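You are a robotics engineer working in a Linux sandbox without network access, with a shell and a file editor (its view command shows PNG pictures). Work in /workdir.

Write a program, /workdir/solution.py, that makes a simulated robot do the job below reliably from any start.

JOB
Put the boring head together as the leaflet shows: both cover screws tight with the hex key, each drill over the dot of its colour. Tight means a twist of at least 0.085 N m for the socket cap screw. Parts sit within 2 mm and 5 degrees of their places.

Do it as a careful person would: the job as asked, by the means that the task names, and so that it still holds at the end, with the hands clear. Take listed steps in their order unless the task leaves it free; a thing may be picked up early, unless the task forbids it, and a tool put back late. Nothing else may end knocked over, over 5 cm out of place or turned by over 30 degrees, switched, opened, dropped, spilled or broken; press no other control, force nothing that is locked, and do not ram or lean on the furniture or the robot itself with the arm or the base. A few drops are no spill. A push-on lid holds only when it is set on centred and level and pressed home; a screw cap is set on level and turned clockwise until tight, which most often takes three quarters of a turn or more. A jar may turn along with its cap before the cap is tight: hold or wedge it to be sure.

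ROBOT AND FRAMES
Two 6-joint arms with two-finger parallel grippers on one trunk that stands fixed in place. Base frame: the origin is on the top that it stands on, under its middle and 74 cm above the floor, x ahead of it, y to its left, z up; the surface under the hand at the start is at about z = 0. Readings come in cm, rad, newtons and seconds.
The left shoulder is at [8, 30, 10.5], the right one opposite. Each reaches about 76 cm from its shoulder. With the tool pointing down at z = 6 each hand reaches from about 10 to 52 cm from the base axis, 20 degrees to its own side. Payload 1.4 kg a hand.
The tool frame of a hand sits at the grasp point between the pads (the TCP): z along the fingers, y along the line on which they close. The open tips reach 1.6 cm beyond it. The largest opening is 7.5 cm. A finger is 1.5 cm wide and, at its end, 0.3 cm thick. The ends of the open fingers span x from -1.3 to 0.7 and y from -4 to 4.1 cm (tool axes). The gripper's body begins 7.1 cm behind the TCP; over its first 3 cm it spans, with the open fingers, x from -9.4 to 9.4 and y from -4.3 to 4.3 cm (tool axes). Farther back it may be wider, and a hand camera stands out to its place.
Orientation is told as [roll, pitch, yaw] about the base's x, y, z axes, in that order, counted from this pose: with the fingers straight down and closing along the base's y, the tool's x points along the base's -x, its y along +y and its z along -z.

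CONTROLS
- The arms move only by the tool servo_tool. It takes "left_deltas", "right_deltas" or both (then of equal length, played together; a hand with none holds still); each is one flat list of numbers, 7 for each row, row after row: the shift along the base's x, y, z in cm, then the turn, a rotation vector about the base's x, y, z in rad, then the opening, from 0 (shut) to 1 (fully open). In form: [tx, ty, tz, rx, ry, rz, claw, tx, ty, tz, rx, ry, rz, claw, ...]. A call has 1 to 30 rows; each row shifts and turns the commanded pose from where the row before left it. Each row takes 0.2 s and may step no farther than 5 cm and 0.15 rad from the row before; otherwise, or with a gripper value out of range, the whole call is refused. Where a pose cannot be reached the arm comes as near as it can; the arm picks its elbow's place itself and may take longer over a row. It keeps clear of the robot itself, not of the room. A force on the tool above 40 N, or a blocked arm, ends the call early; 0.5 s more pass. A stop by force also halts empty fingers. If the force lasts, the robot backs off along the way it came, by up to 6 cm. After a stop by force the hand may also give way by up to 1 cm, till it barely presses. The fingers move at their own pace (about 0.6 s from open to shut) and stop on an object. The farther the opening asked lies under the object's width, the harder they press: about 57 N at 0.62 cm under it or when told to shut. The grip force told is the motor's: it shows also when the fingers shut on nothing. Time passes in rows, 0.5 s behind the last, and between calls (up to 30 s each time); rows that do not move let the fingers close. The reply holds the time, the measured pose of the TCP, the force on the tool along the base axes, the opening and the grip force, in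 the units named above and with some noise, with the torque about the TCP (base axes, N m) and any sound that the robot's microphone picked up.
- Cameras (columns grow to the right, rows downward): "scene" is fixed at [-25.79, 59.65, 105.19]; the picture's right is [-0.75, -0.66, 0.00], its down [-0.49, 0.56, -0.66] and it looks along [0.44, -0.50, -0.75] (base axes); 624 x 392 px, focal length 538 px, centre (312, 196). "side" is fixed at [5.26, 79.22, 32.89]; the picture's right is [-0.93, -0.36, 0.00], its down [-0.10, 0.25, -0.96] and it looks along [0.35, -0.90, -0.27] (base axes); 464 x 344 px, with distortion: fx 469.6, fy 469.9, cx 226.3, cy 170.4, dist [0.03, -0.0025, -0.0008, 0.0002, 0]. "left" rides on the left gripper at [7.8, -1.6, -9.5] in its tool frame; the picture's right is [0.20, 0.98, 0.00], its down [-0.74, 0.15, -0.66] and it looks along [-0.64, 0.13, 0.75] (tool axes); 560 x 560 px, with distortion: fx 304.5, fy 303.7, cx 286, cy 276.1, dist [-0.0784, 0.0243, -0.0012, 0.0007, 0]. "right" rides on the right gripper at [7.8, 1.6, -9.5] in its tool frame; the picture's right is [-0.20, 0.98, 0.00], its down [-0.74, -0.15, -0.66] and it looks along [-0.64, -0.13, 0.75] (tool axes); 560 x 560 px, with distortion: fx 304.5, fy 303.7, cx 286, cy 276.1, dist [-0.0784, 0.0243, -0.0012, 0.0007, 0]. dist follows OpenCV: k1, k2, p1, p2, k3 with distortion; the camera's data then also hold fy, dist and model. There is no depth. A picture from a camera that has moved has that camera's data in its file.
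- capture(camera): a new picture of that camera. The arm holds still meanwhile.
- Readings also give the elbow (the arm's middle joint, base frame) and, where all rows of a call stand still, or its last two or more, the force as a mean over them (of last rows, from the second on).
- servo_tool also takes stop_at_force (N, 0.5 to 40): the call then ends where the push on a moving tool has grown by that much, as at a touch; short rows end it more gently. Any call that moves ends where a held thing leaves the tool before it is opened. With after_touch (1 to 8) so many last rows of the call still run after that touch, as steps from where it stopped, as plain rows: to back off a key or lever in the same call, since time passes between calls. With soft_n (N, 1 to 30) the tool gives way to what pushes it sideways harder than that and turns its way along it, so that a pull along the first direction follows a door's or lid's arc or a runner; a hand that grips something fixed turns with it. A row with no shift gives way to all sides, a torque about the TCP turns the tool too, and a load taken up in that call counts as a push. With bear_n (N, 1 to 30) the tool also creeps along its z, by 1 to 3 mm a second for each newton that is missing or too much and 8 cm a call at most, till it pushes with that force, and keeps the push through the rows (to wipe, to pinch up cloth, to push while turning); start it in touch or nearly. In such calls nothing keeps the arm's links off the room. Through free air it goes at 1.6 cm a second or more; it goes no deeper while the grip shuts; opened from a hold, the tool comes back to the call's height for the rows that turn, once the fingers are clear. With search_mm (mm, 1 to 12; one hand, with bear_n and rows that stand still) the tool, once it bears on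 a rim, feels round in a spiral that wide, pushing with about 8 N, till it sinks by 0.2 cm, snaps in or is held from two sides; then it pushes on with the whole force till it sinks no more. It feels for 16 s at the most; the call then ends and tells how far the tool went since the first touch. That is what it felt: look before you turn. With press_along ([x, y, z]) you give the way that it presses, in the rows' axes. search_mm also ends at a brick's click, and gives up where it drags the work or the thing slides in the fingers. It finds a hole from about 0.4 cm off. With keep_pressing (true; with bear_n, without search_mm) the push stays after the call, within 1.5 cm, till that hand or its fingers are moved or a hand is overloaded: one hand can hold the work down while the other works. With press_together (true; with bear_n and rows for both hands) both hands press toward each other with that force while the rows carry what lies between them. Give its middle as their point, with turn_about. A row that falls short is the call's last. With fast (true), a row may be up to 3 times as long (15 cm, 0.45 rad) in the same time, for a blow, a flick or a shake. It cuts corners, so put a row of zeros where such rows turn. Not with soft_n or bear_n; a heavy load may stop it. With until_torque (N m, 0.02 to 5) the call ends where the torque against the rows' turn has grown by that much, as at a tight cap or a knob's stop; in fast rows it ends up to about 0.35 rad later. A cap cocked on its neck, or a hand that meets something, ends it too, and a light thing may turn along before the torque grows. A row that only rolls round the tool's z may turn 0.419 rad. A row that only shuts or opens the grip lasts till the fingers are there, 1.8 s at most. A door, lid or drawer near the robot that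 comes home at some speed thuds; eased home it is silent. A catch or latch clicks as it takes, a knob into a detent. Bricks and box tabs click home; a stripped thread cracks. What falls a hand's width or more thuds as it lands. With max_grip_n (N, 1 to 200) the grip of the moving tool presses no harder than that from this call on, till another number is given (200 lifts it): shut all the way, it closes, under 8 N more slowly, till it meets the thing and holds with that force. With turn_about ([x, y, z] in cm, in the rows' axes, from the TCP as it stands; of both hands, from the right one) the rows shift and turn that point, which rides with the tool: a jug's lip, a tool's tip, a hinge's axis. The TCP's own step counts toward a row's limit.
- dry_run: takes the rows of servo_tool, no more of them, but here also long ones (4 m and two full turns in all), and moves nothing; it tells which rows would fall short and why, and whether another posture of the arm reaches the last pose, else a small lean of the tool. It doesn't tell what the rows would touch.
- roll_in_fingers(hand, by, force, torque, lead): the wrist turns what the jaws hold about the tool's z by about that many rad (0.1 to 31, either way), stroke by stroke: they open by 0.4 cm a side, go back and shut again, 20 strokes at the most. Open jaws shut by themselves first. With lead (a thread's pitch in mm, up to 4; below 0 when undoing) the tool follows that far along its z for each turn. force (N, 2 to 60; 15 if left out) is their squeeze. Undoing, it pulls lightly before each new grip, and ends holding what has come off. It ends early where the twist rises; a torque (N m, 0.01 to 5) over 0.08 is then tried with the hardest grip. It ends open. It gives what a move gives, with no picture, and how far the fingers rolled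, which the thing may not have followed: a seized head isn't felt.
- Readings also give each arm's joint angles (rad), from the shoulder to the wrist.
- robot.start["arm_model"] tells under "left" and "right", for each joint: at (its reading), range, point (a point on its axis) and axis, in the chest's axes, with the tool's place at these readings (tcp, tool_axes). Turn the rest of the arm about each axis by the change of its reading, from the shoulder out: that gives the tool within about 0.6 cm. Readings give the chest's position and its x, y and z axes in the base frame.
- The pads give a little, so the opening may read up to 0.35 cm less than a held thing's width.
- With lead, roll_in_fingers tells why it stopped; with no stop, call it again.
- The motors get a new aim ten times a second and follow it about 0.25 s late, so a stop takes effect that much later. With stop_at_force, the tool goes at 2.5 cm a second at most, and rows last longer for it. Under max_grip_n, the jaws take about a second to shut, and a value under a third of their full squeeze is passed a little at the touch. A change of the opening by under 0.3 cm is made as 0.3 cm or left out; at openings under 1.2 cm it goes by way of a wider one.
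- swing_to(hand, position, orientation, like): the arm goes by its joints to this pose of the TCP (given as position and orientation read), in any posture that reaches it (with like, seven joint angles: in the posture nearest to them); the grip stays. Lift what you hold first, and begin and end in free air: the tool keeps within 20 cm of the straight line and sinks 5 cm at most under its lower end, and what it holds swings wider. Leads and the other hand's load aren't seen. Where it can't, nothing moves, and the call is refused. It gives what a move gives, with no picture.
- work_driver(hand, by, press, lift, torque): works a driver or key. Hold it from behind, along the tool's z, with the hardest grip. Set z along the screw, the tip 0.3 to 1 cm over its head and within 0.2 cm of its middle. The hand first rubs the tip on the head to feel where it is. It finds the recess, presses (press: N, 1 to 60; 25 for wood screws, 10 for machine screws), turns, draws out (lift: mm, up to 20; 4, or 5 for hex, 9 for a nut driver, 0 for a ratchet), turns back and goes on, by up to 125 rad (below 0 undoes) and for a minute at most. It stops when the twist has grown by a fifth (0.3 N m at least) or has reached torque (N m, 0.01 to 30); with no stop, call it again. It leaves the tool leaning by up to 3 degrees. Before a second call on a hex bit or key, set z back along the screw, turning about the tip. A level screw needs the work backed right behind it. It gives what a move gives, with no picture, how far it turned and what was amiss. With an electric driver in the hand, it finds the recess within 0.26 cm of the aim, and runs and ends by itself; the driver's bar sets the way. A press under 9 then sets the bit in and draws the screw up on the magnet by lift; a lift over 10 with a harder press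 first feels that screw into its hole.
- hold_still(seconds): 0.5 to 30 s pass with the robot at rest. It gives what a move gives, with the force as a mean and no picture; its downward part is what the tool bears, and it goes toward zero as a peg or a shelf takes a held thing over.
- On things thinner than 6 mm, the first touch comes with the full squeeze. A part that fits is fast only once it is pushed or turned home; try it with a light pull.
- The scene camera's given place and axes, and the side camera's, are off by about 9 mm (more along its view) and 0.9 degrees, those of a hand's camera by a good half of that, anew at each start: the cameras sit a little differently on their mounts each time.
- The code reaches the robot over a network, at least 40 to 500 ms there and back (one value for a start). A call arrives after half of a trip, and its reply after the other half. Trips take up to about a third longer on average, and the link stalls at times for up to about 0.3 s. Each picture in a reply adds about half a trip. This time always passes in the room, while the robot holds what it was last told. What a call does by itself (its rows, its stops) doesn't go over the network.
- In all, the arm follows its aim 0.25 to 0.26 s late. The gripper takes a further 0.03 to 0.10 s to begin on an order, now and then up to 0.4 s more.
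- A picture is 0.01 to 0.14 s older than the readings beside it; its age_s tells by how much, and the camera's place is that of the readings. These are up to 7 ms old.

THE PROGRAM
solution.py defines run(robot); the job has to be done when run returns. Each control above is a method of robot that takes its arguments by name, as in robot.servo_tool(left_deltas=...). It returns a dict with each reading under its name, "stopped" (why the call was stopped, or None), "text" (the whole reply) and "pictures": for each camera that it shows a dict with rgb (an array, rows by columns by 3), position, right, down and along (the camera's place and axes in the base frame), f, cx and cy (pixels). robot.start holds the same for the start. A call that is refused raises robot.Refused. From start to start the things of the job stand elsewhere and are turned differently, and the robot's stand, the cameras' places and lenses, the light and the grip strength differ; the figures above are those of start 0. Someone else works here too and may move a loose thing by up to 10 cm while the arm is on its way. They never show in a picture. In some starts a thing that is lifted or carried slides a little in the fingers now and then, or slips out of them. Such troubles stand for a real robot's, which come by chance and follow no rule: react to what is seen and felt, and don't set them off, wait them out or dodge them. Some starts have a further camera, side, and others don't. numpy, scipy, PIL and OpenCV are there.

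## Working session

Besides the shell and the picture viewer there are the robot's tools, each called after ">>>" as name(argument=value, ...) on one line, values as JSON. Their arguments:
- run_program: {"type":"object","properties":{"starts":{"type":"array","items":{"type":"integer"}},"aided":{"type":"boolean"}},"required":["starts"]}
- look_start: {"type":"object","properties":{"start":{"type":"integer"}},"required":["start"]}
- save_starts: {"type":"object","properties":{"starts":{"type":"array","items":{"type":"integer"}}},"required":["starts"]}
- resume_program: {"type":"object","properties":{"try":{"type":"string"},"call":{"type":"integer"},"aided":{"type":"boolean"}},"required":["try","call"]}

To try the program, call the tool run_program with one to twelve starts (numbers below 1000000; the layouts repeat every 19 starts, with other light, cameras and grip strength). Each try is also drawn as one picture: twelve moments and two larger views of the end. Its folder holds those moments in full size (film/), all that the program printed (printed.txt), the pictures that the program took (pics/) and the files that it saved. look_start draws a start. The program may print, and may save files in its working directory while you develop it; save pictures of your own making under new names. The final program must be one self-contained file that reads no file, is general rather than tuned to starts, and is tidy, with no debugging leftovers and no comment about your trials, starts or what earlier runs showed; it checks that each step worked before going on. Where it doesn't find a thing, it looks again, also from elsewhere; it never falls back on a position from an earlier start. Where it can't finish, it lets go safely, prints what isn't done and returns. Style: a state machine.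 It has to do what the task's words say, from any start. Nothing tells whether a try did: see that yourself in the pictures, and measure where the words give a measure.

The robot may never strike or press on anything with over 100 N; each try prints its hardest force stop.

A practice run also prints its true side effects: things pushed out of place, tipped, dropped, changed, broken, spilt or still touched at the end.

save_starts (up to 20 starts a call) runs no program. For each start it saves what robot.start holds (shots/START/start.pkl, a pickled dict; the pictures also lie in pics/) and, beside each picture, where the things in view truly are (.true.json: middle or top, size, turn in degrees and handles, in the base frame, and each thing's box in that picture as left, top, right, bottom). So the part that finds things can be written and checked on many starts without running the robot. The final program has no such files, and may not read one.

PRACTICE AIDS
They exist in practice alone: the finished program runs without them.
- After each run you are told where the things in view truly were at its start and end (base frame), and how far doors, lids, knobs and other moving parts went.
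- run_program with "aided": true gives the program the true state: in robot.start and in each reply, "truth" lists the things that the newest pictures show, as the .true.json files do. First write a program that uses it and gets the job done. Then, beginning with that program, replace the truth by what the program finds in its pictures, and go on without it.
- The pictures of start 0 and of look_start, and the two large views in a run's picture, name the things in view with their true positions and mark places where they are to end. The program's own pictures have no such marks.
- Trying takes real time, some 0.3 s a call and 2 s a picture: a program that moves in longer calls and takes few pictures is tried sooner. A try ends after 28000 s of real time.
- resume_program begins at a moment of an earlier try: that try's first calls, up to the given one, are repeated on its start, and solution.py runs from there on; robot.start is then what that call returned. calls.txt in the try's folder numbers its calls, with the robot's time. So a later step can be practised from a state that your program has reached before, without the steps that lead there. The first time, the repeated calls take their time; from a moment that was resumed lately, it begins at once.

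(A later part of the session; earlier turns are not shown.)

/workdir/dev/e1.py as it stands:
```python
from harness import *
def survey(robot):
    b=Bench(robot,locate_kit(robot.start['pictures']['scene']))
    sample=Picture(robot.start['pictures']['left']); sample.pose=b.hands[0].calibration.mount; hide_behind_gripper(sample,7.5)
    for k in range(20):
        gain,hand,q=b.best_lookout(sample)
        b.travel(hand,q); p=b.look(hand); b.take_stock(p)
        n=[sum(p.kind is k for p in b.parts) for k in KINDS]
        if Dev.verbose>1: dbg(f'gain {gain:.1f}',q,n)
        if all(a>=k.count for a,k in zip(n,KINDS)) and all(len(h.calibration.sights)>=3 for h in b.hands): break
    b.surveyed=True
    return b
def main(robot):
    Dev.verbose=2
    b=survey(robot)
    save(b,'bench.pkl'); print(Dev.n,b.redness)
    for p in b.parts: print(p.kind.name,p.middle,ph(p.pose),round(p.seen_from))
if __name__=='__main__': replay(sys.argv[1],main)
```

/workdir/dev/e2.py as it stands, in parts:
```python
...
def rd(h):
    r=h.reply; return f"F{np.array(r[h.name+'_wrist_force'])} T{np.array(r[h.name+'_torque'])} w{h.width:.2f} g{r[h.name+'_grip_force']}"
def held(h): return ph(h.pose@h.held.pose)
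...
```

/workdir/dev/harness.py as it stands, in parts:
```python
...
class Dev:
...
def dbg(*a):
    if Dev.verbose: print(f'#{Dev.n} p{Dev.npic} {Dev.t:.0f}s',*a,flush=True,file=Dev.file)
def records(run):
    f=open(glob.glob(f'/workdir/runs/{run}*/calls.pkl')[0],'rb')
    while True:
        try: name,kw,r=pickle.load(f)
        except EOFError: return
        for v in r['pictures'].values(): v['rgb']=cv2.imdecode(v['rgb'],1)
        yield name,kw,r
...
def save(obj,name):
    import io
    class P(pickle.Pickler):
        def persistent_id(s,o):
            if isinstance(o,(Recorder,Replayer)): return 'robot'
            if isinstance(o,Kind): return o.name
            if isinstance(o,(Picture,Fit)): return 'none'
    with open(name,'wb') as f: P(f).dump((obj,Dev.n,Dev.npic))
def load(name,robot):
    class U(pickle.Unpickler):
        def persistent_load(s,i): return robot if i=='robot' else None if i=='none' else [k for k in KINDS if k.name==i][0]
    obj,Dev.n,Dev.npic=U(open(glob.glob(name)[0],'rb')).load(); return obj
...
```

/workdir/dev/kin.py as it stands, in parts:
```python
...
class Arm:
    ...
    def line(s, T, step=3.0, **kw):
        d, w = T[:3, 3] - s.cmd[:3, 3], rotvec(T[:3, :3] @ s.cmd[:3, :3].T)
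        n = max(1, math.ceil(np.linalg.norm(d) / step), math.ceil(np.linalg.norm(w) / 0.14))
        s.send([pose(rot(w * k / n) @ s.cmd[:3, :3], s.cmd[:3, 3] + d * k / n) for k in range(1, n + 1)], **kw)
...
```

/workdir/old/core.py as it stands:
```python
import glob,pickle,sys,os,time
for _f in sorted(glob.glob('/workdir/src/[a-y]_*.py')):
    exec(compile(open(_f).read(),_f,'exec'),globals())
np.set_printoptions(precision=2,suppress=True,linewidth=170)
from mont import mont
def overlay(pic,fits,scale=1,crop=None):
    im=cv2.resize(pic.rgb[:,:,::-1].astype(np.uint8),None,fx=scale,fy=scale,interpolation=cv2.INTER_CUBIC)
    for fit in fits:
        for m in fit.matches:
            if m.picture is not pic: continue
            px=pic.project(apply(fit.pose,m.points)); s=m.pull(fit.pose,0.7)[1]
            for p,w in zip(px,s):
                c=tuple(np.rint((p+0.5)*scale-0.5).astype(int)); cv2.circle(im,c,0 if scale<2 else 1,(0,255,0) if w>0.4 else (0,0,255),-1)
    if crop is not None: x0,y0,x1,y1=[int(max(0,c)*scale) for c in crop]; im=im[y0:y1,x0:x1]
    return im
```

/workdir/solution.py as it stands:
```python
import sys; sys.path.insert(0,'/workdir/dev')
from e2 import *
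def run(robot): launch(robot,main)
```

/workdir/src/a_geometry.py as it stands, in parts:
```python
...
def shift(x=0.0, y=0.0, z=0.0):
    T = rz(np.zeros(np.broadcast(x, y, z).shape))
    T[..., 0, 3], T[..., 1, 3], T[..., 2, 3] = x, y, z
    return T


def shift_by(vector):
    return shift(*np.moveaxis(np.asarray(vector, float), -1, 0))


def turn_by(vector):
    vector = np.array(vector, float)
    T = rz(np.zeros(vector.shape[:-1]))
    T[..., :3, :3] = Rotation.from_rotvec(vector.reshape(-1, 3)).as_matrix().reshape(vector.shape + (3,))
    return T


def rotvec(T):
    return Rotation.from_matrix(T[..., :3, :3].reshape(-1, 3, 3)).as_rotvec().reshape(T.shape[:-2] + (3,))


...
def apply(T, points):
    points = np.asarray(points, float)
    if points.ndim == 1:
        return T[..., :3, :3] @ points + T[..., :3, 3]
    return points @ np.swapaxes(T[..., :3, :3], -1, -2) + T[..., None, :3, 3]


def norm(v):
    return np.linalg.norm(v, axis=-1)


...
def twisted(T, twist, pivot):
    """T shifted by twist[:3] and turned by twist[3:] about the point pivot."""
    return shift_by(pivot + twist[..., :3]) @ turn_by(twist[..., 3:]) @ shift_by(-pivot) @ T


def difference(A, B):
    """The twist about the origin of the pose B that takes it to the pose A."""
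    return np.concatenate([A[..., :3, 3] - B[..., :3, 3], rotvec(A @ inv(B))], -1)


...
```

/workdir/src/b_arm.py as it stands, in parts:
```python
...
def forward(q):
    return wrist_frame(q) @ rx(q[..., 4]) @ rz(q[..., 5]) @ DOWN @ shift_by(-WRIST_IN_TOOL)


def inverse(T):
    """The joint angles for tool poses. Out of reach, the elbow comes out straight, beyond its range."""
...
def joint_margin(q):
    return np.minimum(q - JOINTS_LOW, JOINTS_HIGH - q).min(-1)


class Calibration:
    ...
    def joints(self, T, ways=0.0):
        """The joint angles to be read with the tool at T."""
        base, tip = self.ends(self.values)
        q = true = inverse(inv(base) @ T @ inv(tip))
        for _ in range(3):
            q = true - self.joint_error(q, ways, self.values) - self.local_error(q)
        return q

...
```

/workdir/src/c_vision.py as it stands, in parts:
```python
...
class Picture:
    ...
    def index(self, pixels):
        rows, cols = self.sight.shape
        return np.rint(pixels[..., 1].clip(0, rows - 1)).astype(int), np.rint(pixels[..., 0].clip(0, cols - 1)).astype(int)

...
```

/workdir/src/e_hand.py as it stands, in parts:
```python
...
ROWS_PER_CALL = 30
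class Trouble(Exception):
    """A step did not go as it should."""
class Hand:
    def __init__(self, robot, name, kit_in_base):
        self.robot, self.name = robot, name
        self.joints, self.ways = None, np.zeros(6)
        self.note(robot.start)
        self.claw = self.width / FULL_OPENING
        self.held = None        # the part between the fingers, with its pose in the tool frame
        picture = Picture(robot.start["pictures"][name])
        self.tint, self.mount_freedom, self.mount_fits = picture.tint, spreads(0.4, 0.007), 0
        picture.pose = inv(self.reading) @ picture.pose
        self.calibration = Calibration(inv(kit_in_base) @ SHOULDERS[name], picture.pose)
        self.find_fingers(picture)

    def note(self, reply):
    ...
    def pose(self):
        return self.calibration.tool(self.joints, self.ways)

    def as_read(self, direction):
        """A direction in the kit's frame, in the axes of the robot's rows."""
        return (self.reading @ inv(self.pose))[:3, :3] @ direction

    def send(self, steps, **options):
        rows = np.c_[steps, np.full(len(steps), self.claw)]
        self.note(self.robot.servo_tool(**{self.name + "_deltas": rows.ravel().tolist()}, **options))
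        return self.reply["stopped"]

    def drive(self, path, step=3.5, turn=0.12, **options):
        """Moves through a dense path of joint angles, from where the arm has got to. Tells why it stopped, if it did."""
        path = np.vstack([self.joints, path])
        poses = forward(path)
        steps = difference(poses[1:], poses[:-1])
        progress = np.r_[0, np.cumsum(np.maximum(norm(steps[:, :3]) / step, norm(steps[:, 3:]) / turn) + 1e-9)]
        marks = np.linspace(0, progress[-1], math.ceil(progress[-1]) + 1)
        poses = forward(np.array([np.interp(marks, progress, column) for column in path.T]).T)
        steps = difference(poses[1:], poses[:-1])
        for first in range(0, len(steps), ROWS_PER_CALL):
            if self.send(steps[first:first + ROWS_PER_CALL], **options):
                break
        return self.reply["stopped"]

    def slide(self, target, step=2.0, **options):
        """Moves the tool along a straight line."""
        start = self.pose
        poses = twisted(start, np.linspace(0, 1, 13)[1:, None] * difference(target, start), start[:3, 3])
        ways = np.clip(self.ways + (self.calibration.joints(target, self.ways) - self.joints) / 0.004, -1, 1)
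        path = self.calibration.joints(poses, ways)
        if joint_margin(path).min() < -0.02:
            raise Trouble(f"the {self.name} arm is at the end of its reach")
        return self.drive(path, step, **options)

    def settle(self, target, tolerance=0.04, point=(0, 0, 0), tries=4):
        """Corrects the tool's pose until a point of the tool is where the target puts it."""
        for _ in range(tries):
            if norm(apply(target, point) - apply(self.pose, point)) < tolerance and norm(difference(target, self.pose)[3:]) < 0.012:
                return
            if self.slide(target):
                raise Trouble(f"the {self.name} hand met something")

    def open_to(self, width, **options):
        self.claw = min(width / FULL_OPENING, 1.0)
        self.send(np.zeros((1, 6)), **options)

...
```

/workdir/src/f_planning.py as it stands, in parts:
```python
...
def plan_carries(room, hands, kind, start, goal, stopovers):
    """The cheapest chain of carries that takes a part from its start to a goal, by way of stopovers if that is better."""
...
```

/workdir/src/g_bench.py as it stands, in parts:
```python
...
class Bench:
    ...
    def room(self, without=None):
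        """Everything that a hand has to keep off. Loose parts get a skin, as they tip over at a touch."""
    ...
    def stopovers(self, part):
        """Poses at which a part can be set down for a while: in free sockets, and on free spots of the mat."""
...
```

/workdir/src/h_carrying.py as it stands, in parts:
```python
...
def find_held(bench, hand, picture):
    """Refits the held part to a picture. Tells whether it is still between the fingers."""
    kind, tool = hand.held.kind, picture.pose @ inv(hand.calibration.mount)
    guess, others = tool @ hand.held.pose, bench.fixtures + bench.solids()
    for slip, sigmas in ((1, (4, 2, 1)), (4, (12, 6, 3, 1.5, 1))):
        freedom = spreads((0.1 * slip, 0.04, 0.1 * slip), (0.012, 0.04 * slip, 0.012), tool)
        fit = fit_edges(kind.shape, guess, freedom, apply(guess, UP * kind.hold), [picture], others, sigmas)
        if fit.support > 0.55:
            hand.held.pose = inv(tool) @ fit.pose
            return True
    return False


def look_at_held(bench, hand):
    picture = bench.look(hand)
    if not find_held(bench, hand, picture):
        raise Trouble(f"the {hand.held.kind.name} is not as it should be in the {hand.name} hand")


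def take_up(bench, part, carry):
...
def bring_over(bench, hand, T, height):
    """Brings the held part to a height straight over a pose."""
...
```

```bash
cd /workdir; grep -v " look " runs/009_start2/log.txt | cut -c1-330 | tail -n +2; echo; grep -v " look " runs/009_start3/log.txt | cut -c1-330 | tail -n +2
```

```text
#21 p8 47s CARRY right [-15.41 -2.33 0.89] t0.4 h80 [1.01 0.00 4.67] t165.0 h180 2.664780093428397
#34 p10 66s taken F[-0.5  2.2 -5.3] T[ 0.04  0.01 -0.02] w1.53 g52.2
#35 p11 66s held True s0.67 n142 [-0.04  0.01 -0.04] [ 0.2 -0.1 -0.1] [-15.45 -2.46 4.52] t1.0 h77
#37 p12 68s held True s0.64 n139 [ 0.04  0.   -0.08] [ 0.1  0.  -0. ] [-0.32 -8.21 6.01] t0.3 h37
#40 p13 71s held True s0.59 n136 [-0.    0.01 -0.  ] [-0.1 -0.6  0. ] [0.03 -7.89 3.57] t0.6 h-129
#44 p13 75s over [0.04 -7.99 3.59] t0.1 h152 F[-5.5 -5.  -3.1] T[ 0.04 -0.04 -0.01] w1.53 g52.7
#45 p13 93s pressed [-0.10 -8.03 2.11] t0.3 h71 F[ 0.   0.7 13.4] T[-0.02 -0.04  0.  ] w1.53 g51.9
#45 p13 93s    text: right joints allow a turn about the tool's z of: [1.92, -2.269] | the right tool went since the first touch: [0.03, 0.04, -0.01]
#46 p14 93s held True s0.60 n123 [-0.01  0.    0.02] [-0.2  0.6  0.1] [-0.10 -8.04 2.19] t0.7 h34
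#49 p15 95s left [-0.10 -8.05 2.17] t0.8 h37 True
#49 p15 95s CARRY left [-11.24 11.22 1.03] t0.4 h-11 [1.01 0.00 4.67] t165.0 h180 2.6925389947552976
#64 p17 117s taken F[-0.3  0.6 -4.5] T[-0.03 -0.04 -0.02] w1.50 g52.4
#65 p18 117s held True s0.72 n149 [ 0.05 -0.   -0.04] [ 0.1  0.1 -0. ] [-11.37 11.28 4.49] t1.1 h-30
#66 p18 120s   !! servo_tool stopped in row 4 (left hand): the held thing left the tool; the commanded pose is now the measured one []

#37 p15 79s CARRY right [-10.92 9.20 0.88] t0.4 h40 [1.01 0.00 4.67] t165.0 h180 2.6627267218048964
#52 p17 94s taken F[-3.2 -6.8 -2.9] T[ 0.06 -0.03 -0.01] w1.51 g51.5
#53 p18 94s held True s0.63 n141 [-0.12 -0.01  0.  ] [ 0.2  0.7 -0.1] [-10.91 9.24 4.67] t0.9 h69
#55 p19 96s held True s0.62 n136 [ 0.06 -0.   -0.05] [ 0. -1.  0.] [-0.14 -8.19 5.47] t0.3 h-175
#60 p20 100s held True s0.60 n135 [ 0.04  0.01 -0.04] [-0.2 -0.1  0.1] [-0.11 -7.95 3.51] t0.4 h-33
#63 p20 103s over [0.02 -7.99 3.49] t0.2 h-61 F[-4.4 -4.2 -2.3] T[0.02 0.04 0.01] w1.51 g50.7
#64 p20 121s pressed [0.05 -7.99 1.97] t0.8 h75 F[-0.8 -1.  11. ] T[-0.03  0.05  0.04] w1.51 g51.6
#64 p20 121s    text: right joints allow a turn about the tool's z of: [2.094, -2.094] | the right tool went since the first touch: [0.03, 0.06, 0.01]
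#65 p21 121s held True s0.61 n119 [ 0.05  0.01 -0.07] [-0.1  0.6  0. ] [-0.06 -8.07 2.16] t1.3 h61
#68 p22 124s left [-0.06 -8.07 2.16] t1.3 h61 True
#68 p22 124s CARRY left [8.14 17.23 0.81] t0.3 h41 [1.01 0.00 4.67] t165.0 h180 2.6966878474197644
#84 p24 146s taken F[-4.6  1.3 -3.8] T[-0.04 -0.04  0.07] w1.54 g51.3
#85 p25 146s held True s0.60 n137 [ 0.01 -0.01 -0.05] [-0.3  0.1  0.1] [7.92 17.30 4.41] t1.2 h-21
#88 p26 150s held True s0.60 n136 [-0.01  0.    0.01] [-0.1  0.4  0. ] [0.13 -4.77 5.52] t0.6 h-63
#94 p27 155s held True s0.60 n136 [ 0.02 -0.01 -0.03] [ 0.  0. -0.] [-0.02 -4.81 3.45] t0.3 h43
#98 p27 159s over [0.10 -4.89 3.62] t0.2 h-168 F[-3.6  3.7 -3. ] T[-0.03  0.02 -0.02] w1.52 g50.8
#99 p27 176s pressed [0.10 -4.81 3.03] t2.2 h154 F[-2.3  2.1  6.1] T[-0.04 -0.21  0.04] w1.52 g51.6
#99 p27 176s    text: left joints allow a turn about the tool's z of: [1.571, -2.618] | the left tool went since the first touch: [-0.07, 0.0, -0.01]
#100 p28 176s held True s0.60 n131 [ 0.  0. -0.] [ 0.  0. -0.] [0.14 -4.84 3.09] t2.3 h154
#103 p29 179s left [0.14 -4.84 3.09] t2.3 h154 False
#103 p29 179s CARRY left [-14.32 16.16 0.97] t0.8 h103 [1.01 0.00 4.67] t165.0 h180 2.701276711487757
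#117 p31 194s taken F[-0.8 -1.2 -3.3] T[ 0.02 -0.03  0.05] w1.50 g50.9
#118 p32 194s held True s0.64 n144 [-0.03 -0.    0.01] [ 0.1 -0.4 -0. ] [-14.51 16.41 4.36] t0.5 h13
#120 p33 197s held True s0.63 n139 [ 0.02 -0.   -0.02] [-0.1 -0.1  0. ] [0.05 -1.18 5.71] t0.5 h-85
#126 p34 202s held True s0.58 n140 [0.   0.01 0.  ] [-0.  -0.1  0. ] [-0.01 -1.72 3.48] t0.3 h75
#130 p34 206s over [0.11 -1.73 3.62] t0.2 h123 F[-2.7  0.9 -1.9] T[-0.01  0.04 -0.01] w1.50 g50.8
#131 p34 224s pressed [0.11 -1.48 2.98] t2.3 h174 F[ 3.  -3.3  9.5] T[ 0.14 -0.18  0.07] w1.50 g51.3
#131 p34 224s    text: left joints allow a turn about the tool's z of: [2.094, -2.094] | the left tool went since the first touch: [-0.07, 0.03, -0.01]
#132 p35 224s held True s0.56 n141 [ 0.02 -0.   -0.01] [ 0.   0.1 -0. ] [0.20 -1.41 3.10] t2.4 h174
#135 p36 227s left [0.20 -1.41 3.10] t2.4 h174 False
#135 p36 227s CARRY left [7.30 24.65 0.95] t0.6 h30 [0.51 0.00 4.77] t172.5 h180 2.6528055159340553
#149 p38 242s taken F[-0.2  0.3 -3.6] T[-0.01 -0.04 -0.01] w1.51 g51.0
#150 p39 242s held True s0.60 n130 [-0.02  0.    0.02] [-0.5 -0.1  0.1] [7.36 24.70 4.18] t0.7 h-38
#152 p40 245s held True s0.63 n124 [ 0.03 -0.   -0.06] [ 0.4  0.  -0.1] [-0.05 2.11 6.54] t0.7 h-135
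#161 p41 252s held True s0.57 n123 [ 0.01  0.   -0.01] [ 0.2 -1.8 -0. ] [-0.10 1.71 3.33] t1.0 h127
#165 p41 256s over [0.09 1.66 3.46] t0.3 h-107 F[0.3 1.9 1.1] T[ 0.07 -0.06 -0.04] w1.50 g50.9
#166 p41 274s   !! servo_tool stopped in row 5 (left hand): it sank and bears again, or is held from two sides; the commanded pose is now the measured one []
#166 p41 274s pressed [-0.07 1.65 2.11] t0.7 h11 F[-1.3  1.5  0.5] T[0.02 0.01 0.01] w1.50 g51.0
#166 p41 274s    text: left joints allow a turn about the tool's z of: [2.094, -2.094] | the left tool went since the first touch: [0.0, -0.15, -0.98] | stopped in row 5 (left hand): it sank and bears again, or is held from two sides; the commanded pose is now the measured one
#167 p42 274s held True s0.64 n119 [ 0.03 -0.01 -0.03] [-0.1 -0.3  0. ] [-0.04 1.63 2.15] t0.5 h49
#170 p43 276s left [-0.03 1.64 2.14] t0.3 h-78 True
#170 p43 276s CARRY left [-15.94 27.22 0.89] t0.7 h75 [-0.51 0.00 4.77] t172.5 h0 3.876087932274851
#179 p45 288s taken F[-0.2 -0.1 -4.1] T[ 0.02 -0.04 -0.02] w1.52 g50.9
#180 p46 288s held False s0.54 n119 [0. 0. 0.] [-0.  0. -0.] [-15.76 27.29 4.32] t0.6 h156
```

```bash
cd /workdir/dev; cat > fr.py <<'E'
from harness import *
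np.set_printoptions(precision=1,suppress=True,linewidth=200,sign=' ')
run=sys.argv[1]; name=sys.argv[2]; lo,hi=int(sys.argv[3]),int(sys.argv[4])
def rdg(r):
    roll,pitch,yaw=r[name+'_orientation']; return shift_by(r[name+'_position'])@rz(yaw)@ry(pitch)@rx(roll)@DOWN
def ik(T): return inverse(inv(SHOULDERS[name])@T)
g=records(run); r=next(g)[2]; C=rdg(r); qc0=qm0=ik(C)
for n,(nm,kw,r) in enumerate(g,1):
    if name+'_deltas' not in kw: continue
    rows=np.array(kw[name+'_deltas']).reshape(-1,7)
    for row in rows: C=twisted(C,row[:6],C[:3,3])
    M=rdg(r); qc,qm=ik(C),ik(M)
    if lo<=n<=hi: print(n,len(rows),'cmd',(qc-qc0)*1e3,'got',(qm-qm0)*1e3,'err',(qc-qm)*1e3,'xyz',rows[:,:3].sum(0)*10,(M[:3,3]-M0[:3,3])*10, '*' if 'bear_n' in kw else '')
    if r['stopped'] or 'bear_n' in kw: C=M; qc=qm
    qc0,qm0,M0=qc,qm,M
E
python fr.py 009_start3 left 70 133
```

```text
71 13 cmd [-1287.5   394.6  -219.9    25.4   -98.1   -54.8] got [-1289.8   396.6  -237.1    39.6   -93.3   -51.9] err [ 2.1 -1.  10.4 -8.4 -6.7  1.8] xyz [ 227.1 -329.1  -58.9] [ 228.2 -328.9  -55.2] 
72 2 cmd [-38.1  14.3  84.5 -91.9  -7.5  -3.2] got [-37.7   8.8  94.3 -95.5  -7.   -2.4] err [ 1.8  4.5  0.6 -4.8 -7.3  1. ] xyz [ -2.3 -14.3 -25.9] [ -3.7 -13.9 -26.6] 
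74 1 cmd [ -2.7  11.  -18.   14.3  -2.7   0.6] got [ -0.3  14.9 -15.9   7.3  -5.6   0.2] err [-0.6  0.5 -1.6  2.2 -4.4  1.4] xyz [ 0.9 -1.6  0.9] [ 2.  -1.4 -0.9] 
75 1 cmd [-2.4 -3.5 -2.1  7.   2.8  0.5] got [-0.4 -1.1 -1.4  4.4  0.2  0.4] err [-2.6 -1.9 -2.3  4.8 -1.8  1.5] xyz [-1.1 -0.2  1.7] [-0.7  0.   0.7] 
76 2 cmd [  -1.4   13.3  105.4 -120.5    2.6   -0.3] got [  -4.1   12.3   96.3 -111.7    0.     1.2] err [ 0.2 -1.   6.8 -4.   0.9  0. ] xyz [ -0.9   0.1 -30.7] [ -0.7  -1.4 -28.1] 
77 1 cmd [ 2.3  1.5  8.5 -8.7  2.6 -1.5] got [ 2.2 -0.3 12.1 -7.8  0.  -1.2] err [ 0.4  0.8  3.2 -5.   3.5 -0.2] xyz [-0.2  1.4 -2.6] [-1.5  1.1 -2.9] 
79 1 cmd [ 1.3  7.1  1.8 -6.4  2.8 -0.8] got [-0.1  5.7  2.  -8.2  7.   0.1] err [ 1.8  2.1  3.  -3.2 -0.8 -1.2] xyz [ 0.8  0.8 -2.8] [ 1.3  0.9 -2.5] 
80 1 cmd [ 1.4  1.3 -0.2  1.6 -4.2 -0.9] got [ 0.9 -0.3  6.6 -6.3 -0.8  1.1] err [ 2.4  3.8 -3.8  4.7 -4.2 -3.2] xyz [-0.4 -0.1 -0.3] [-0.4  0.2 -1.5] 
81 1 cmd [ 0.6  1.6 -6.4  7.4 -3.4 -2. ] got [  3.2  10.1 -13.   10.4  -5.9  -2.3] err [-0.2 -4.7  2.8  1.6 -1.7 -2.9] xyz [ 0.  -0.3  1.1] [ 0.9  0.1 -0.1] 
82 1 cmd [-2.5 -7.6  6.2 -2.8  2.5  0.3] got [ 0.  -3.4  3.3 -1.7 -0.6 -3. ] err [-2.8 -8.9  5.7  0.5  1.4  0.3] xyz [-0.9 -0.3  1. ] [-0.4  0.1  0.3] 
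83 1 cmd [ 0.  0.  0.  0.  0.  0.] got [ 0.4 -6.8  8.  -4.2 -0.3 -0.4] err [-3.2 -2.1 -2.3  4.7  1.7  0.7] xyz [ 0.  0.  0.] [-1.   0.3  0.3] 
84 2 cmd [  -0.6  -19.1 -118.8  138.6    0.4    0.6] got [   1.5  -20.8 -110.   133.    -0.1   -1.5] err [ -5.3  -0.4 -11.1  10.3   2.2   2.8] xyz [ 0.5 -0.3 35.9] [-0.1  0.6 34.3] 
86 9 cmd [-518.9  127.5 -242.3  125.4  -90.3 -316.8] got [-526.3  116.4 -240.1  136.1  -81.3 -304.3] err [  2.1  10.7 -13.4  -0.4  -6.9  -9.7] xyz [ -58.5 -182.1   16.3] [ -61.1 -181.6   19.7] 
87 2 cmd [-74.8  27.4 -10.5 -15.9 -22.8 -61.2] got [-73.7  34.1 -18.  -16.8 -26.3 -59.4] err [  1.1   4.   -5.8   0.5  -3.4 -11.4] xyz [-15.7 -26.6  -7.4] [-14.3 -28.   -7.9] 
89 1 cmd [ -1.1 -14.1  16.9 -12.3  -3.4  -0.6] got [-0.4 -6.5 11.4 -9.  -1.3 -6.1] err [ 0.3 -3.6 -0.4 -2.8 -5.5 -5.9] xyz [-1.4  0.   1. ] [-0.4  0.2 -0.5] 
90 1 cmd [-0.7 -7.6  5.3 -3.3 -2.   4.8] got [-1.8 -3.8 -0.   1.2  0.9  0.2] err [ 1.4 -7.4  4.9 -7.2 -8.5 -1.3] xyz [-1.  -0.2  1.5] [-0.6 -0.2  1.4] 
91 2 cmd [  1.   -1.9  89.3 -90.1  -2.9   4.8] got [   3.3  -12.3  105.8 -101.1   -7.7    1.1] err [ -0.8   3.  -11.6   3.7  -3.7   2.5] xyz [ -0.7   0.3 -21.7] [ -1.5   1.4 -22. ] 
92 1 cmd [ -2.2   9.6 -16.2  10.9   4.6   3.7] got [ -1.6  10.1 -22.4  11.5   1.7  -0.2] err [-1.5  2.5 -5.4  3.1 -0.8  6.3] xyz [ 0.7 -1.1  0.5] [ 1.8 -2.2  1.9] 
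93 1 cmd [-0.7 -0.5  5.7 -0.7  2.9  3.9] got [-0.1 -1.9  9.6 -3.3  1.1  4.6] err [-2.   4.  -9.3  5.7  0.9  5.6] xyz [-1.   1.  -1.3] [-1.3  1.2 -1.7] 
95 1 cmd [-2.   0.1 -1.6  1.5  5.  -0. ] got [-0.9  1.3 -5.4  4.7 -1.7  0.7] err [-3.2  2.8 -5.5  2.4  7.6  4.9] xyz [ 0.1  0.   0.3] [-0.3 -0.6  0.9] 
96 1 cmd [-1.1 -1.3  3.8 -3.2  6.7 -0.7] got [-3.4  0.6 -0.3 -0.5  9.9  1. ] err [-0.9  0.9 -1.3 -0.3  4.5  3.2] xyz [ 0.4  0.6 -0.6] [ 0.3  0.1 -0.3] 
97 1 cmd [ 2.3 -1.8  4.1 -2.7 -3.2 -1.6] got [ 1.9 -1.3  8.6 -4.2  0.4 -0.2] err [-0.4  0.3 -5.8  1.2  0.9  1.8] xyz [ 0.1  0.5 -0.3] [-0.3  1.4 -1.7] 
98 1 cmd [ 0.5 -0.6 -4.1  1.5 -3.6 -1.5] got [ -1.4   1.6 -12.2   4.9   0.6  -0. ] err [ 1.4 -1.8  2.3 -2.3 -3.2  0.3] xyz [ 0.3 -0.8  1.3] [ 1.1 -1.7  2.5] 
99 5 cmd [ 0.  0.  0.  0.  0.  0.] got [ -3.8 -38.6  83.3 -78.5  10.6   1.9] err [  5.2  36.8 -81.   76.2 -13.9  -1.6] xyz [ 0.  0.  0.] [-1.4  1.7 -6.9] *
101 1 cmd [ 0.  0.  0.  0.  0.  0.] got [ 1.7  6.9  1.9 16.8 -8.2  1.1] err [ -1.7  -6.9  -1.9 -16.8   8.2  -1.1] xyz [ 0.  0.  0.] [-4.   2.9 -3. ] 
102 2 cmd [   0.5   -3.9 -136.7  142.1   -0.1   -0.2] got [   0.1   -3.4 -130.   140.9    0.3    0.2] err [ -1.3  -7.5  -8.7 -15.5   7.8  -1.4] xyz [ 0.5 -0.3 35.8] [-0.3  0.4 33.9] 
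104 1 cmd [ 0.  0.  0.  0.  0.  0.] got [-0.   0.  -3.5  0.9 -1.4 -0.8] err [ -1.3  -7.5  -5.2 -16.4   9.2  -0.7] xyz [ 0.  0.  0.] [ 0.3 -0.6  0.9] 
105 10 cmd [ 202.2 -792.7  801.2   20.9  243.1  873.7] got [ 226.6 -813.9  816.8   -1.4  214.   850. ] err [-25.7  13.8 -20.7   5.9  38.3  23. ] xyz [-123.2  176.9    0.9] [-122.4  175.1    2.2] 
106 2 cmd [  30.1 -113.9  126.1    5.2   40.4  140. ] got [  30.7 -118.5  124.7    8.6   42.7  141.8] err [-26.3  18.4 -19.3   2.6  36.   21.2] xyz [-20.4  20.3 -16.1] [-20.9  20.  -15.6] 
108 1 cmd [-7.  12.8 -8.1  7.   9.4 -1.2] got [ 0.8  8.4 -0.7  5.2  3.5  0.2] err [-34.   22.7 -26.8   4.4  41.9  19.8] xyz [ 0.3  0.5  0.3] [-0.7  1.2 -0.9] 
109 1 cmd [-7.7  4.4 -7.4  1.6  6.2 -1.4] got [-3.   6.  -9.2  3.9  4.7 -4. ] err [-38.8  21.1 -24.9   2.1  43.4  22.3] xyz [ 1.  -0.7  1.2] [ 1.2 -0.1  1.5] 
110 2 cmd [  -5.1    5.3  125.5 -133.2    1.5    3.1] got [  -5.    16.2  119.1 -132.5    0.8    1.2] err [-38.8  10.2 -18.5   1.4  44.1  24.2] xyz [ -0.7  -0.3 -32.3] [  0.1  -0.8 -32. ] 
112 1 cmd [  7.9   1.6  16.5 -15.9  -8.4  -2.5] got [ -8.2  -2.3  18.4 -13.2   1.1   3.4] err [-22.8  14.1 -20.4  -1.4  34.7  18.3] xyz [-0.8  0.3 -4.3] [-2.2  0.  -4.3] 
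113 1 cmd [16.   4.  -1.9 -2.9 -9.4 -5.6] got [19.6  2.8 -1.9 -1.4 -6.6 -5.5] err [-26.3  15.3 -20.4  -2.9  31.9  18.1] xyz [ 1.4  0.3  0. ] [ 1.7  1.2  0.2] 
114 1 cmd [-3.   1.4  0.1 -1.5 -2.8 -0.8] got [ 0.   1.3  2.6 -5.1 -2.  -2.1] err [-29.3  15.4 -23.    0.8  31.   19.4] xyz [-0.3 -0.9 -0.2] [ 0.2 -0.4 -0.8] 
115 1 cmd [-3.   0.2 -2.6  3.5 -0.8  1.2] got [-2.6 -0.2 -1.1  1.3 -0.1 -0.4] err [-29.8  15.7 -24.5   3.   30.3  21. ] xyz [-0.4 -0.5  0.6] [-0.2 -0.3  0.3] 
116 1 cmd [ 0.  0.  0.  0.  0.  0.] got [ 2.3 -1.9 -0.8  0.1 -4.1  0.6] err [-32.1  17.7 -23.7   2.8  34.4  20.5] xyz [ 0.  0.  0.] [ 0.1 -0.5  0.5] 
117 2 cmd [   0.2   -9.1 -138.4  147.9   -0.1   -0.1] got [   4.7  -16.8 -128.   146.4   -1.4   -2.5] err [-36.6  25.4 -34.1   4.3  35.7  22.9] xyz [ 0.6 -0.4 36. ] [-0.7  1.  34.3] 
119 7 cmd [-183.   843.3 -840.3  -65.3 -141.  -552.9] got [-208.2  860.9 -846.7  -51.4 -127.7 -531.4] err [-11.3   7.7 -27.8  -9.5  22.4   1.3] xyz [ 148.  -170.9   10.9] [ 147.6 -168.3   11.7] 
121 1 cmd [-5.3  2.3 -0.7 -8.2 -5.3  2.8] got [-6.7  6.5 -7.4 -1.1  2.2  0.6] err [-10.    3.6 -21.1 -16.7  14.9   3.5] xyz [-0.4 -3.6 -0.5] [ 0.1 -2.9 -0.4] 
122 2 cmd [  1.1  -0.4  87.6 -92.3  -7.3   2.7] got [ -0.1   3.2  83.1 -93.7 -13.6   1. ] err [ -8.8   0.  -16.5 -15.3  21.2   5.1] xyz [ -0.7  -0.6 -21.8] [ -0.8  -2.4 -21.8] 
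123 1 cmd [ 1.2 -1.8  2.4  2.1  7.   1.2] got [-3.3 -1.   3.3 -2.5  7.8  4.3] err [ -4.3  -0.8 -17.5 -10.7  20.4   2.1] xyz [ 0.2  1.9 -0.1] [-0.3  0.1 -0.6] 
124 1 cmd [ 4.6 -0.9 -0.9  4.4 -0.8 -2.7] got [ 1.8 -1.4  2.8 -0.4 -0.   0.2] err [ -1.5  -0.4 -21.1  -6.   19.6  -0.8] xyz [ 0.6  1.8  0.5] [ 0.   0.9 -0.2] 
125 1 cmd [ 2.8  0.5 -3.5  4.7 -0.8 -2.9] got [ 6.7  0.2 -5.6  4.4 -4.3 -1.6] err [ -5.3  -0.  -19.   -5.7  23.   -2.1] xyz [ 0.6  0.9  0.7] [ 1.6  1.   1.4] 
127 1 cmd [-0.2 -0.3 -0.   2.6  5.2  0.1] got [ 2.   0.6 -0.8  5.1  0.   1. ] err [ -7.6  -0.9 -18.3  -8.2  28.2  -3. ] xyz [ 0.1  1.   0. ] [-0.3  1.2  0. ] 
128 1 cmd [-2.3 -0.9  0.9 -2.6  5.2 -1. ] got [-3.4 -2.3  2.9 -2.5  3.9 -0.6] err [ -6.5   0.5 -20.3  -8.4  29.5  -3.3] xyz [ 0.3 -0.2  0. ] [-0.5 -0.3  0. ] 
129 1 cmd [ 1.   1.4 -2.1 -0.   1.3 -0.2] got [ 0.8  0.   0.8 -0.9  0.2  1.2] err [ -6.3   1.9 -23.2  -7.5  30.5  -4.7] xyz [ 0.8  0.1  0. ] [ 0.2  0.2 -0.2] 
130 1 cmd [ 0.2  1.4 -2.9  0.8  1.  -1.4] got [ 0.3  2.5 -9.4  2.  -0.1 -1.3] err [ -6.4   0.7 -16.7  -8.7  31.6  -4.7] xyz [ 0.6 -0.1  0.2] [ 1.6 -1.2  1.5] 
131 5 cmd [ 0.  0.  0.  0.  0.  0.] got [-10.2 -33.1  74.4 -68.   23.9  -8.8] err [  3.8  33.9 -91.1  59.3   7.7   4.1] xyz [ 0.  0.  0.] [-1.9  2.5 -7.5] *
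133 1 cmd [ 0.  0.  0.  0.  0.  0.] got [ 2.3  0.3  2.5 -0.3  4.4 -7.1] err [-2.3 -0.3 -2.5  0.3 -4.4  7.1] xyz [ 0.  0.  0.] [ 0.8  1.8 -0.8] 
```

```bash
cd /workdir/dev; cat > e3.py <<'E'
from harness import *
def main(robot):
    def mv(rows):
        rows=np.array(rows,float).reshape(-1,3); return robot.servo_tool(left_deltas=np.c_[rows,np.zeros((len(rows),3)),np.ones(len(rows))].ravel().tolist())
    def zero(n): return mv([[0,0,0]]*n)
    mv([[-1,-3,0]]*4)
    for k in range(8): zero(1)
    mv([[0,0,-1]]*2)
    for k in range(6): robot.hold_still(seconds=0.5)
    robot.hold_still(seconds=3); robot.hold_still(seconds=3)
    for k in range(3): mv([[0.1,0,0]]); zero(1); zero(1)
    for k in range(3): mv([[0,-0.1,0]]); zero(1); zero(1)
    for k in range(3): mv([[0,0,0.1]]*10); zero(1); mv([[0,0,-0.1]]*10); zero(1)
    for k in range(8): mv([[0,0,-0.1]]*2)
    for k in range(3): mv([[0,0,1]]*1+[[0,0,0]]*10);  mv([[0,0,-1]]*1+[[0,0,0]]*10)
E
sed -i 's/from e2/from e3/' ../solution.py; python - <<'E'
from harness import *
name='left'; last=None; out=[]
def rdg(r):
    roll,pitch,yaw=r[name+'_orientation']; return shift_by(r[name+'_position'])@rz(yaw)@ry(pitch)@rx(roll)@DOWN
def cam(p): return shift_by(p['position'])@turn_by(rotvec(np.array([p['right'],p['down'],p['along']]).T))
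g=records('009_start3'); r=next(g)[2]; mount=inv(rdg(r))@cam(r['pictures'][name]); print(r['left_position'],r['left_orientation'],r['pictures'][name]['position'],r['pictures'][name]['right'])
for nm,kw,r in g:
    if nm=='capture':
        if kw['camera']==name: out.append(difference(cam(r['pictures'][name])@inv(mount),last)*[10,10,10,1e3,1e3,1e3])
    else: last=rdg(r)
print(np.array(out).round(1)[-14:]); print(r.keys())
E
```

```text
[39.72, 29.74, 13.01] [-0.004, 0.002, 0.006] [32.05 28.06 22.57] [-0.21  0.98 -0.  ]
[[ 0.6  0.1 -0.3  0.3  1.5  1.8]
 [ 0.6  0.3 -0.2  0.2  1.8  1.6]
 [ 0.4  0.3 -0.1 -0.6  3.1  2.5]
 [ 0.4  0.7  0.1  0.3  0.4  0.7]
 [-0.3  0.2 -0.3 -1.3  1.5  1.8]
 [-0.5  0.3  0.1 -1.2  1.7  2.8]
 [-0.2  0.1 -0.   0.3  0.4  0.9]
 [ 0.4  0.8 -0.5  1.   2.3  1.8]
 [ 0.4  0.7  0.1  0.   1.8  2.3]
 [ 0.4  0.3 -0.1  0.1  1.4  0.8]
 [ 0.4  0.3 -0.1  0.6  2.1  1.2]
 [ 0.1 -0.7 -0.1  0.5  0.5  1. ]
 [-0.7 -1.2  0.1 -0.8  1.   2.4]
 [-0.2 -0.7  0.9 -0.9 -0.9  1.9]]
dict_keys(['stopped', 'text', 'taken', 'truth', 'pictures'])
```

>>> run_program(starts=[3], aided=true)

```text
start 3: the program ran to its end; ended at 85 s after 62 calls; force stops 0; side effects: none; picture: runs/010_start3/film.png
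truly, at the start (base frame, cm): geared spindle middle [40.6, 22.2, 3.5], turned -77.0 degrees; red dowel drill middle [34.5, -18.0, 4.1], turned -90.0 degrees; geared spindle middle [44.8, 36.0, 3.5], turned -28.0 degrees; black dowel drill middle [34.5, -22.4, 4.1], turned -90.0 degrees; geared spindle middle [39.9, 29.7, 3.5], turned -78.0 degrees; red dowel drill middle [29.5, -26.8, 4.1], turned -90.0 degrees; geared spindle middle [21.6, 14.2, 3.5], turned 78.0 degrees; black dowel drill middle [29.5, -18.0, 4.1], turned -90.0 degrees; geared spindle middle [18.2, 21.3, 3.5], turned 65.0 degrees; red dowel drill middle [34.5, -26.8, 4.1], turned -90.0 degrees; geared spindle middle [16.6, 32.3, 3.5], turned 171.0 degrees; black dowel drill middle [29.5, -22.4, 4.1], turned -90.0 degrees; gear cover plate middle [43.3, 5.0, 2.2], turned -89.0 degrees; brass index pin middle [17.6, 13.8, 3.4], turned 12.0 degrees; socket cap screw middle [18.6, 1.0, 1.3], turned -141.0 degrees; socket cap screw middle [19.7, 3.8, 1.3], turned 54.0 degrees
truly, at the end (base frame, cm): geared spindle middle [40.6, 22.2, 3.5], turned -77.0 degrees; red dowel drill middle [34.5, -18.0, 4.1], turned -90.0 degrees; geared spindle middle [44.8, 36.0, 3.5], turned -28.0 degrees; black dowel drill middle [34.5, -22.4, 4.1], turned -90.0 degrees; geared spindle middle [39.9, 29.7, 3.5], turned -78.0 degrees; red dowel drill middle [29.5, -26.8, 4.1], turned -90.0 degrees; geared spindle middle [21.6, 14.2, 3.5], turned 78.0 degrees; black dowel drill middle [29.5, -18.0, 4.1], turned -90.0 degrees; geared spindle middle [18.2, 21.3, 3.5], turned 65.0 degrees; red dowel drill middle [34.5, -26.8, 4.1], turned -90.0 degrees; geared spindle middle [16.6, 32.3, 3.5], turned 171.0 degrees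; black dowel drill middle [29.5, -22.4, 4.1], turned -90.0 degrees; gear cover plate middle [43.3, 5.0, 2.2], turned -89.0 degrees; brass index pin middle [17.6, 13.8, 3.4], turned 12.0 degrees; socket cap screw middle [18.6, 1.0, 1.3], turned -141.0 degrees; socket cap screw middle [19.7, 3.8, 1.3], turned 54.0 degrees
real 89s cpu 1s calls 62 pics 0
```

```bash
cd /workdir/dev; python - <<'E'
from harness import *
np.set_printoptions(precision=1,suppress=True,linewidth=200,sign=' ',floatmode='fixed')
name='left'
def rdg(r):
    roll,pitch,yaw=r[name+'_orientation']; return shift_by(r[name+'_position'])@rz(yaw)@ry(pitch)@rx(roll)@DOWN
def ik(T): return inverse(inv(SHOULDERS[name])@T)
g=records('010'); r=next(g)[2]; C=rdg(r)
for n,(nm,kw,r) in enumerate(g,1):
    rows=np.array(kw.get(name+'_deltas',[])).reshape(-1,7)
    for row in rows: C=twisted(C,row[:6],C[:3,3])
    M=rdg(r)
    print(n,r['time_s'],len(rows),rows[:,:3].sum(0)*10 if abs(rows[:,:3]).sum() else '',(M[:3,3]-C[:3,3])*10,((ik(M)-ik(C))*1e3).round().astype(int))
E
```

```text
1 1.4 4 [ -40.0 -120.0    0.0] [-0.8  1.1 -1.8] [ 3 -3 12 -7 -4 -9]
2 2.3 1  [-0.9  0.9 -1.8] [  2  -3  12  -7  -4 -10]
3 3.1 1  [-0.9  0.9 -1.7] [  2  -3  11  -6  -4 -10]
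4 4.0 1  [-0.8  0.9 -1.7] [  2  -3  11  -6  -4 -10]
5 4.8 1  [-0.8  0.9 -1.7] [  2  -3  11  -6  -4 -10]
6 5.6 1  [-0.8  0.9 -1.7] [  2  -3  11  -6  -4 -10]
7 6.5 1  [-0.8  0.9 -1.7] [  2  -3  11  -6  -4 -10]
8 7.3 1  [-0.8  0.9 -1.7] [  2  -3  11  -6  -4 -10]
9 8.2 1  [-0.8  0.9 -1.7] [  2  -3  11  -6  -4 -10]
10 9.3 2 [  0.0   0.0 -20.0] [-1.3 -0.2 -0.3] [-1 -2  5 -1 -4 -5]
11 10.4 0  [-1.5  0.2 -0.8] [ 1 -2  7 -1 -4 -7]
12 11.6 0  [-1.5  0.2 -0.8] [ 1 -2  7 -1 -4 -7]
13 12.7 0  [-1.5  0.2 -0.8] [ 1 -2  7 -1 -4 -7]
14 13.8 0  [-1.6  0.2 -0.8] [ 0 -2  7 -1 -4 -6]
15 15.0 0  [-1.6  0.2 -0.8] [ 0 -2  7 -1 -4 -6]
16 16.1 0  [-1.6  0.3 -0.8] [ 1 -2  7 -1 -4 -7]
17 19.9 0  [-1.6  0.3 -0.8] [ 0 -2  7  0 -3 -6]
18 23.5 0  [-1.7  0.3 -0.8] [ 0 -2  7  0 -3 -6]
19 24.4 1 [ 1.0  0.0  0.0] [-1.8  0.3 -0.3] [ 1 -4  8 -1 -4 -5]
20 25.2 1  [-1.8  0.3 -0.3] [ 1 -4  8 -1 -4 -5]
21 26.1 1  [-1.7  0.3 -0.3] [ 1 -4  7 -1 -4 -5]
22 26.9 1 [ 1.0  0.0  0.0] [-1.4  0.0 -0.2] [ 0 -4  7 -2 -3 -4]
23 27.7 1  [-1.3 -0.1 -0.2] [-1 -6  8 -4 -3 -3]
24 28.6 1  [-1.3 -0.1 -0.2] [-1 -6  8 -4 -3 -2]
25 29.4 1 [ 1.0  0.0  0.0] [-0.7 -0.9  0.1] [-2 -5  6 -5 -4 -2]
26 30.2 1  [-0.7 -0.9  0.1] [-2 -5  6 -5 -4 -2]
27 31.1 1  [-0.7 -0.9  0.1] [-2 -5  6 -5 -4 -2]
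28 31.9 1 [ 0.0 -1.0  0.0] [-0.6  0.0  0.2] [ 1 -5  6 -4 -4 -5]
29 32.8 1  [-0.6  0.0  0.2] [ 1 -5  6 -4 -4 -5]
30 33.6 1  [-0.6  0.0  0.2] [ 1 -5  6 -4 -4 -5]
31 34.4 1 [ 0.0 -1.0  0.0] [ 0.4 -0.1  0.9] [ 1 -1 -2  0 -4 -7]
32 35.2 1  [ 0.4 -0.1  0.9] [ 1 -1 -2  0 -4 -7]
33 36.1 1  [ 0.5 -0.1  0.9] [ 1 -3  0 -2 -3 -7]
34 36.9 1 [ 0.0 -1.0  0.0] [-0.2 -0.2  0.5] [ 1 -2  0  0 -5 -7]
35 37.8 1  [-0.1 -0.3  0.8] [ 0 -3  1 -1 -4 -6]
36 38.6 1  [-0.1 -0.3  0.8] [ 0 -3  1 -1 -4 -6]
37 41.2 10 [  0.0   0.0  10.0] [ 0.2 -0.1 -0.6] [ 1 -2  5 -7 -4 -5]
38 42.1 1  [ 0.2 -0.1 -0.6] [ 1 -2  5 -7 -4 -5]
39 44.7 10 [  0.0   0.0 -10.0] [ 0.0 -0.8  0.8] [-1  0 -4  2 -3 -5]
40 45.5 1  [ 0.0 -0.8  0.8] [-1  0 -4  2 -3 -5]
41 48.2 10 [  0.0   0.0  10.0] [-0.4  0.3 -1.1] [ 1 -3  8 -6 -3 -4]
42 49.0 1  [-0.3  0.3 -1.1] [ 1 -3  8 -6 -3 -4]
43 51.6 10 [  0.0   0.0 -10.0] [-0.8  0.0  0.7] [ 1 -1 -1  4 -4 -5]
44 52.5 1  [-0.9  0.1  0.7] [ 1 -2  0  3 -4 -5]
45 55.1 10 [  0.0   0.0  10.0] [ 0.3 -0.8 -1.1] [ 0 -1  6 -8 -4 -4]
46 56.0 1  [ 0.4 -0.8 -1.1] [ 0 -1  5 -8 -4 -4]
47 58.6 10 [  0.0   0.0 -10.0] [-0.6 -0.6  0.6] [-1 -1  0  2 -3 -3]
48 59.4 1  [-0.6 -0.6  0.5] [-1 -1  0  1 -3 -3]
49 60.5 2 [ 0.0  0.0 -2.0] [-0.9 -0.2  0.5] [ 0 -3  2  1 -3 -4]
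50 61.5 2 [ 0.0  0.0 -2.0] [-0.3  0.0  0.9] [ 1 -1 -2  3 -3 -3]
51 62.5 2 [ 0.0  0.0 -2.0] [-0.7 -0.7  0.2] [-1 -2  1  0 -3 -3]
52 63.6 2 [ 0.0  0.0 -2.0] [-1.4 -0.5 -0.1] [-2 -2  4  0 -4 -4]
53 64.6 2 [ 0.0  0.0 -2.0] [-1.3 -0.4  0.1] [-2 -2  2  2 -2 -2]
54 65.7 2 [ 0.0  0.0 -2.0] [-1.0  0.0  0.9] [ 0 -4  2  2 -3 -5]
55 66.7 2 [ 0.0  0.0 -2.0] [-0.7  0.0  0.9] [ 0 -3  0  2 -3 -3]
56 67.7 2 [ 0.0  0.0 -2.0] [-1.1  0.1  1.1] [ 0 -4  2  2 -3 -3]
57 70.6 11 [  0.0   0.0  10.0] [-0.7 -0.1 -0.7] [ 0 -2  6 -4 -3 -3]
58 73.4 11 [  0.0   0.0 -10.0] [-1.3  0.7  0.1] [ 2 -6  8 -2 -3 -5]
59 76.2 11 [  0.0   0.0  10.0] [ 0.1  0.3 -0.8] [ 2 -1  4 -4 -3 -5]
60 79.1 11 [  0.0   0.0 -10.0] [-0.7 -0.7  1.1] [-2 -3 -1  2 -3 -3]
61 81.9 11 [  0.0   0.0  10.0] [-0.4  0.0 -0.4] [ 1 -2  5 -3 -3 -4]
62 84.8 11 [  0.0   0.0 -10.0] [-0.8 -0.6  1.7] [-2 -3 -2  5 -3 -3]
```

```bash
cd /workdir; python - <<'E'
s=open('src/e_hand.py').read()
s=s.replace('''        self.note(robot.start)
''','''        self.note(robot.start)
        self.aim = self.joints      # where the arm comes to rest on average, for what it has been told so far
''')
a=s.index('    def send(self'); b=s.index('    def open_to')
s=s[:a]+'''    def send(self, steps, **options):
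        rows = np.c_[steps, np.full(len(steps), self.claw)]
        self.note(self.robot.servo_tool(**{self.name + "_deltas": rows.ravel().tolist()}, **options))
        if self.reply["stopped"]:
            self.aim = self.joints
        return self.reply["stopped"]

    def drive(self, path, step=3.5, turn=0.12, touching=False, **options):
        """Moves through a dense path of joint angles. Tells why it stopped, if it did.

        Each move ends a little off by chance, so a short one only counts in part toward where the arm is aimed.
        """
        path = np.vstack([self.aim, path])
        poses = forward(path)
        steps = difference(poses[1:], poses[:-1])
        progress = np.r_[0, np.cumsum(np.maximum(norm(steps[:, :3]) / step, norm(steps[:, 3:]) / turn) + 1e-9)]
        marks = np.linspace(0, progress[-1], math.ceil(progress[-1]) + 1)
        poses = forward(np.array([np.interp(marks, progress, column) for column in path.T]).T)
        steps = difference(poses[1:], poses[:-1])
        for first in range(0, len(steps), ROWS_PER_CALL):
            if self.send(steps[first:first + ROWS_PER_CALL], **options):
                return self.reply["stopped"]
        trust = 0 if touching else np.interp(abs(path[-1] - path[0]).max(), (0.02, 0.5), (0.35, 1))
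        self.aim = path[-1] + trust * (self.joints - path[-1])
        return None

    def slide(self, target, step=2.0, **options):
        """Moves the tool along a straight line."""
        start = self.calibration.tool(self.aim, self.ways)
        poses = twisted(start, np.linspace(0, 1, 13)[1:, None] * difference(target, start), start[:3, 3])
        path = self.calibration.joints(poses, self.ways)
        if joint_margin(path).min() < -0.02:
            raise Trouble(f"the {self.name} arm is at the end of its reach")
        return self.drive(path, step, **options)

    def settle(self, target, tolerance, point=(0, 0, 0), tries=4):
        """Corrects the tool's pose until a point of the tool is where the target puts it."""
        for _ in range(tries):
            if norm(apply(target, point) - apply(self.pose, point)) < tolerance and norm(difference(target, self.pose)[3:]) < 0.02:
                return
            if self.slide(target):
                raise Trouble(f"the {self.name} hand met something")

'''+s[b:]
open('src/e_hand.py','w').write(s)
s=open('src/h_carrying.py').read()
s=s.replace("fit.support > 0.55","fit.support > 0.45")
open('src/h_carrying.py','w').write(s)
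E
cat > dev/e3.py <<'E'
from e2 import *
def main(robot):
    Dev.verbose=1
    b=load('/workdir/runs/009_start3/s1.pkl',robot)
    for h in b.hands: h.note(robot.start) if 'left_position' in robot.start else None; h.aim=h.joints
    kind,goal=PLACES[1]
    part=min([p for p in b.parts if p.kind is kind and not p.seated],key=lambda p:norm(p.middle-goal[:3,3]))
    c=plan_carries(b.room(part),b.hands,kind,part.pose,goal,b.stopovers(part))[0]; h=c.hand
    take_up(b,part,c); dbg('taken',rd(h))
    bring_over(b,h,c.put,1.08+0.35); dbg('over',held(h),rd(h)); save((b,c),'over.pkl')
    def tool(x,y,z): return shift(x,y,1.08+z)@c.put@inv(h.held.pose)
    h.slide(tool(0.3,0,0.3))
    for z in (0.1,0,-0.1,-0.2,-0.4,-0.6,-0.8): h.slide(tool(0.3,0,z),touching=True); dbg('press',z,held(h),rd(h))
    h.slide(tool(0.3,0,0.5))
    rng=np.random.default_rng(1)
    def spiral(r,z,turns=3):
        a=np.linspace(0,2*np.pi*turns,29); rr=r*np.sqrt(np.linspace(0.05,1,29))
        p=np.vstack([[0,0,0],np.c_[rr*np.cos(a),rr*np.sin(a),a*0],[0,0,0]]); return np.c_[np.diff(p,axis=0),np.zeros((30,3))]
    for trial in range(3):
      for m in ('b6','b10','own3','own6','bear'):
        a=rng.uniform(0,6.28); x,y=0.18*np.cos(a),0.18*np.sin(a)
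        h.slide(tool(x,y,0.3)); h.slide(tool(x,y,0.3)); s0=held(h); t=Dev.t
        if m[0]=='b' and m!='bear': h.send(np.zeros((5,6)),bear_n=10,search_mm=int(m[1:]),press_along=h.as_read(-UP).tolist()); h.aim=h.joints
        elif m=='bear': h.slide(tool(x,y,0),touching=True); h.send(spiral(0.4,0),bear_n=3,press_along=h.as_read(-UP).tolist()); h.aim=h.joints
        else:
            h.slide(tool(x,y,-int(m[3:])/10),touching=True); s0=held(h); h.send(spiral(0.4,0))
        dbg(m,s0,'->',held(h),rd(h),f'{Dev.t-t:.0f}s')
        T=h.pose@h.held.pose; h.slide(tool(T[0,3]-c.put[0,3],T[1,3]-c.put[1,3],0.5))
      look_at_held(b,h)
E
grep -n "^6[6-9] " runs/009_start3/calls.txt
```

```text
66:66 122.8 s servo_tool
67:67 123.9 s servo_tool
68:68 124.0 s capture
69:69 126.0 s servo_tool
```

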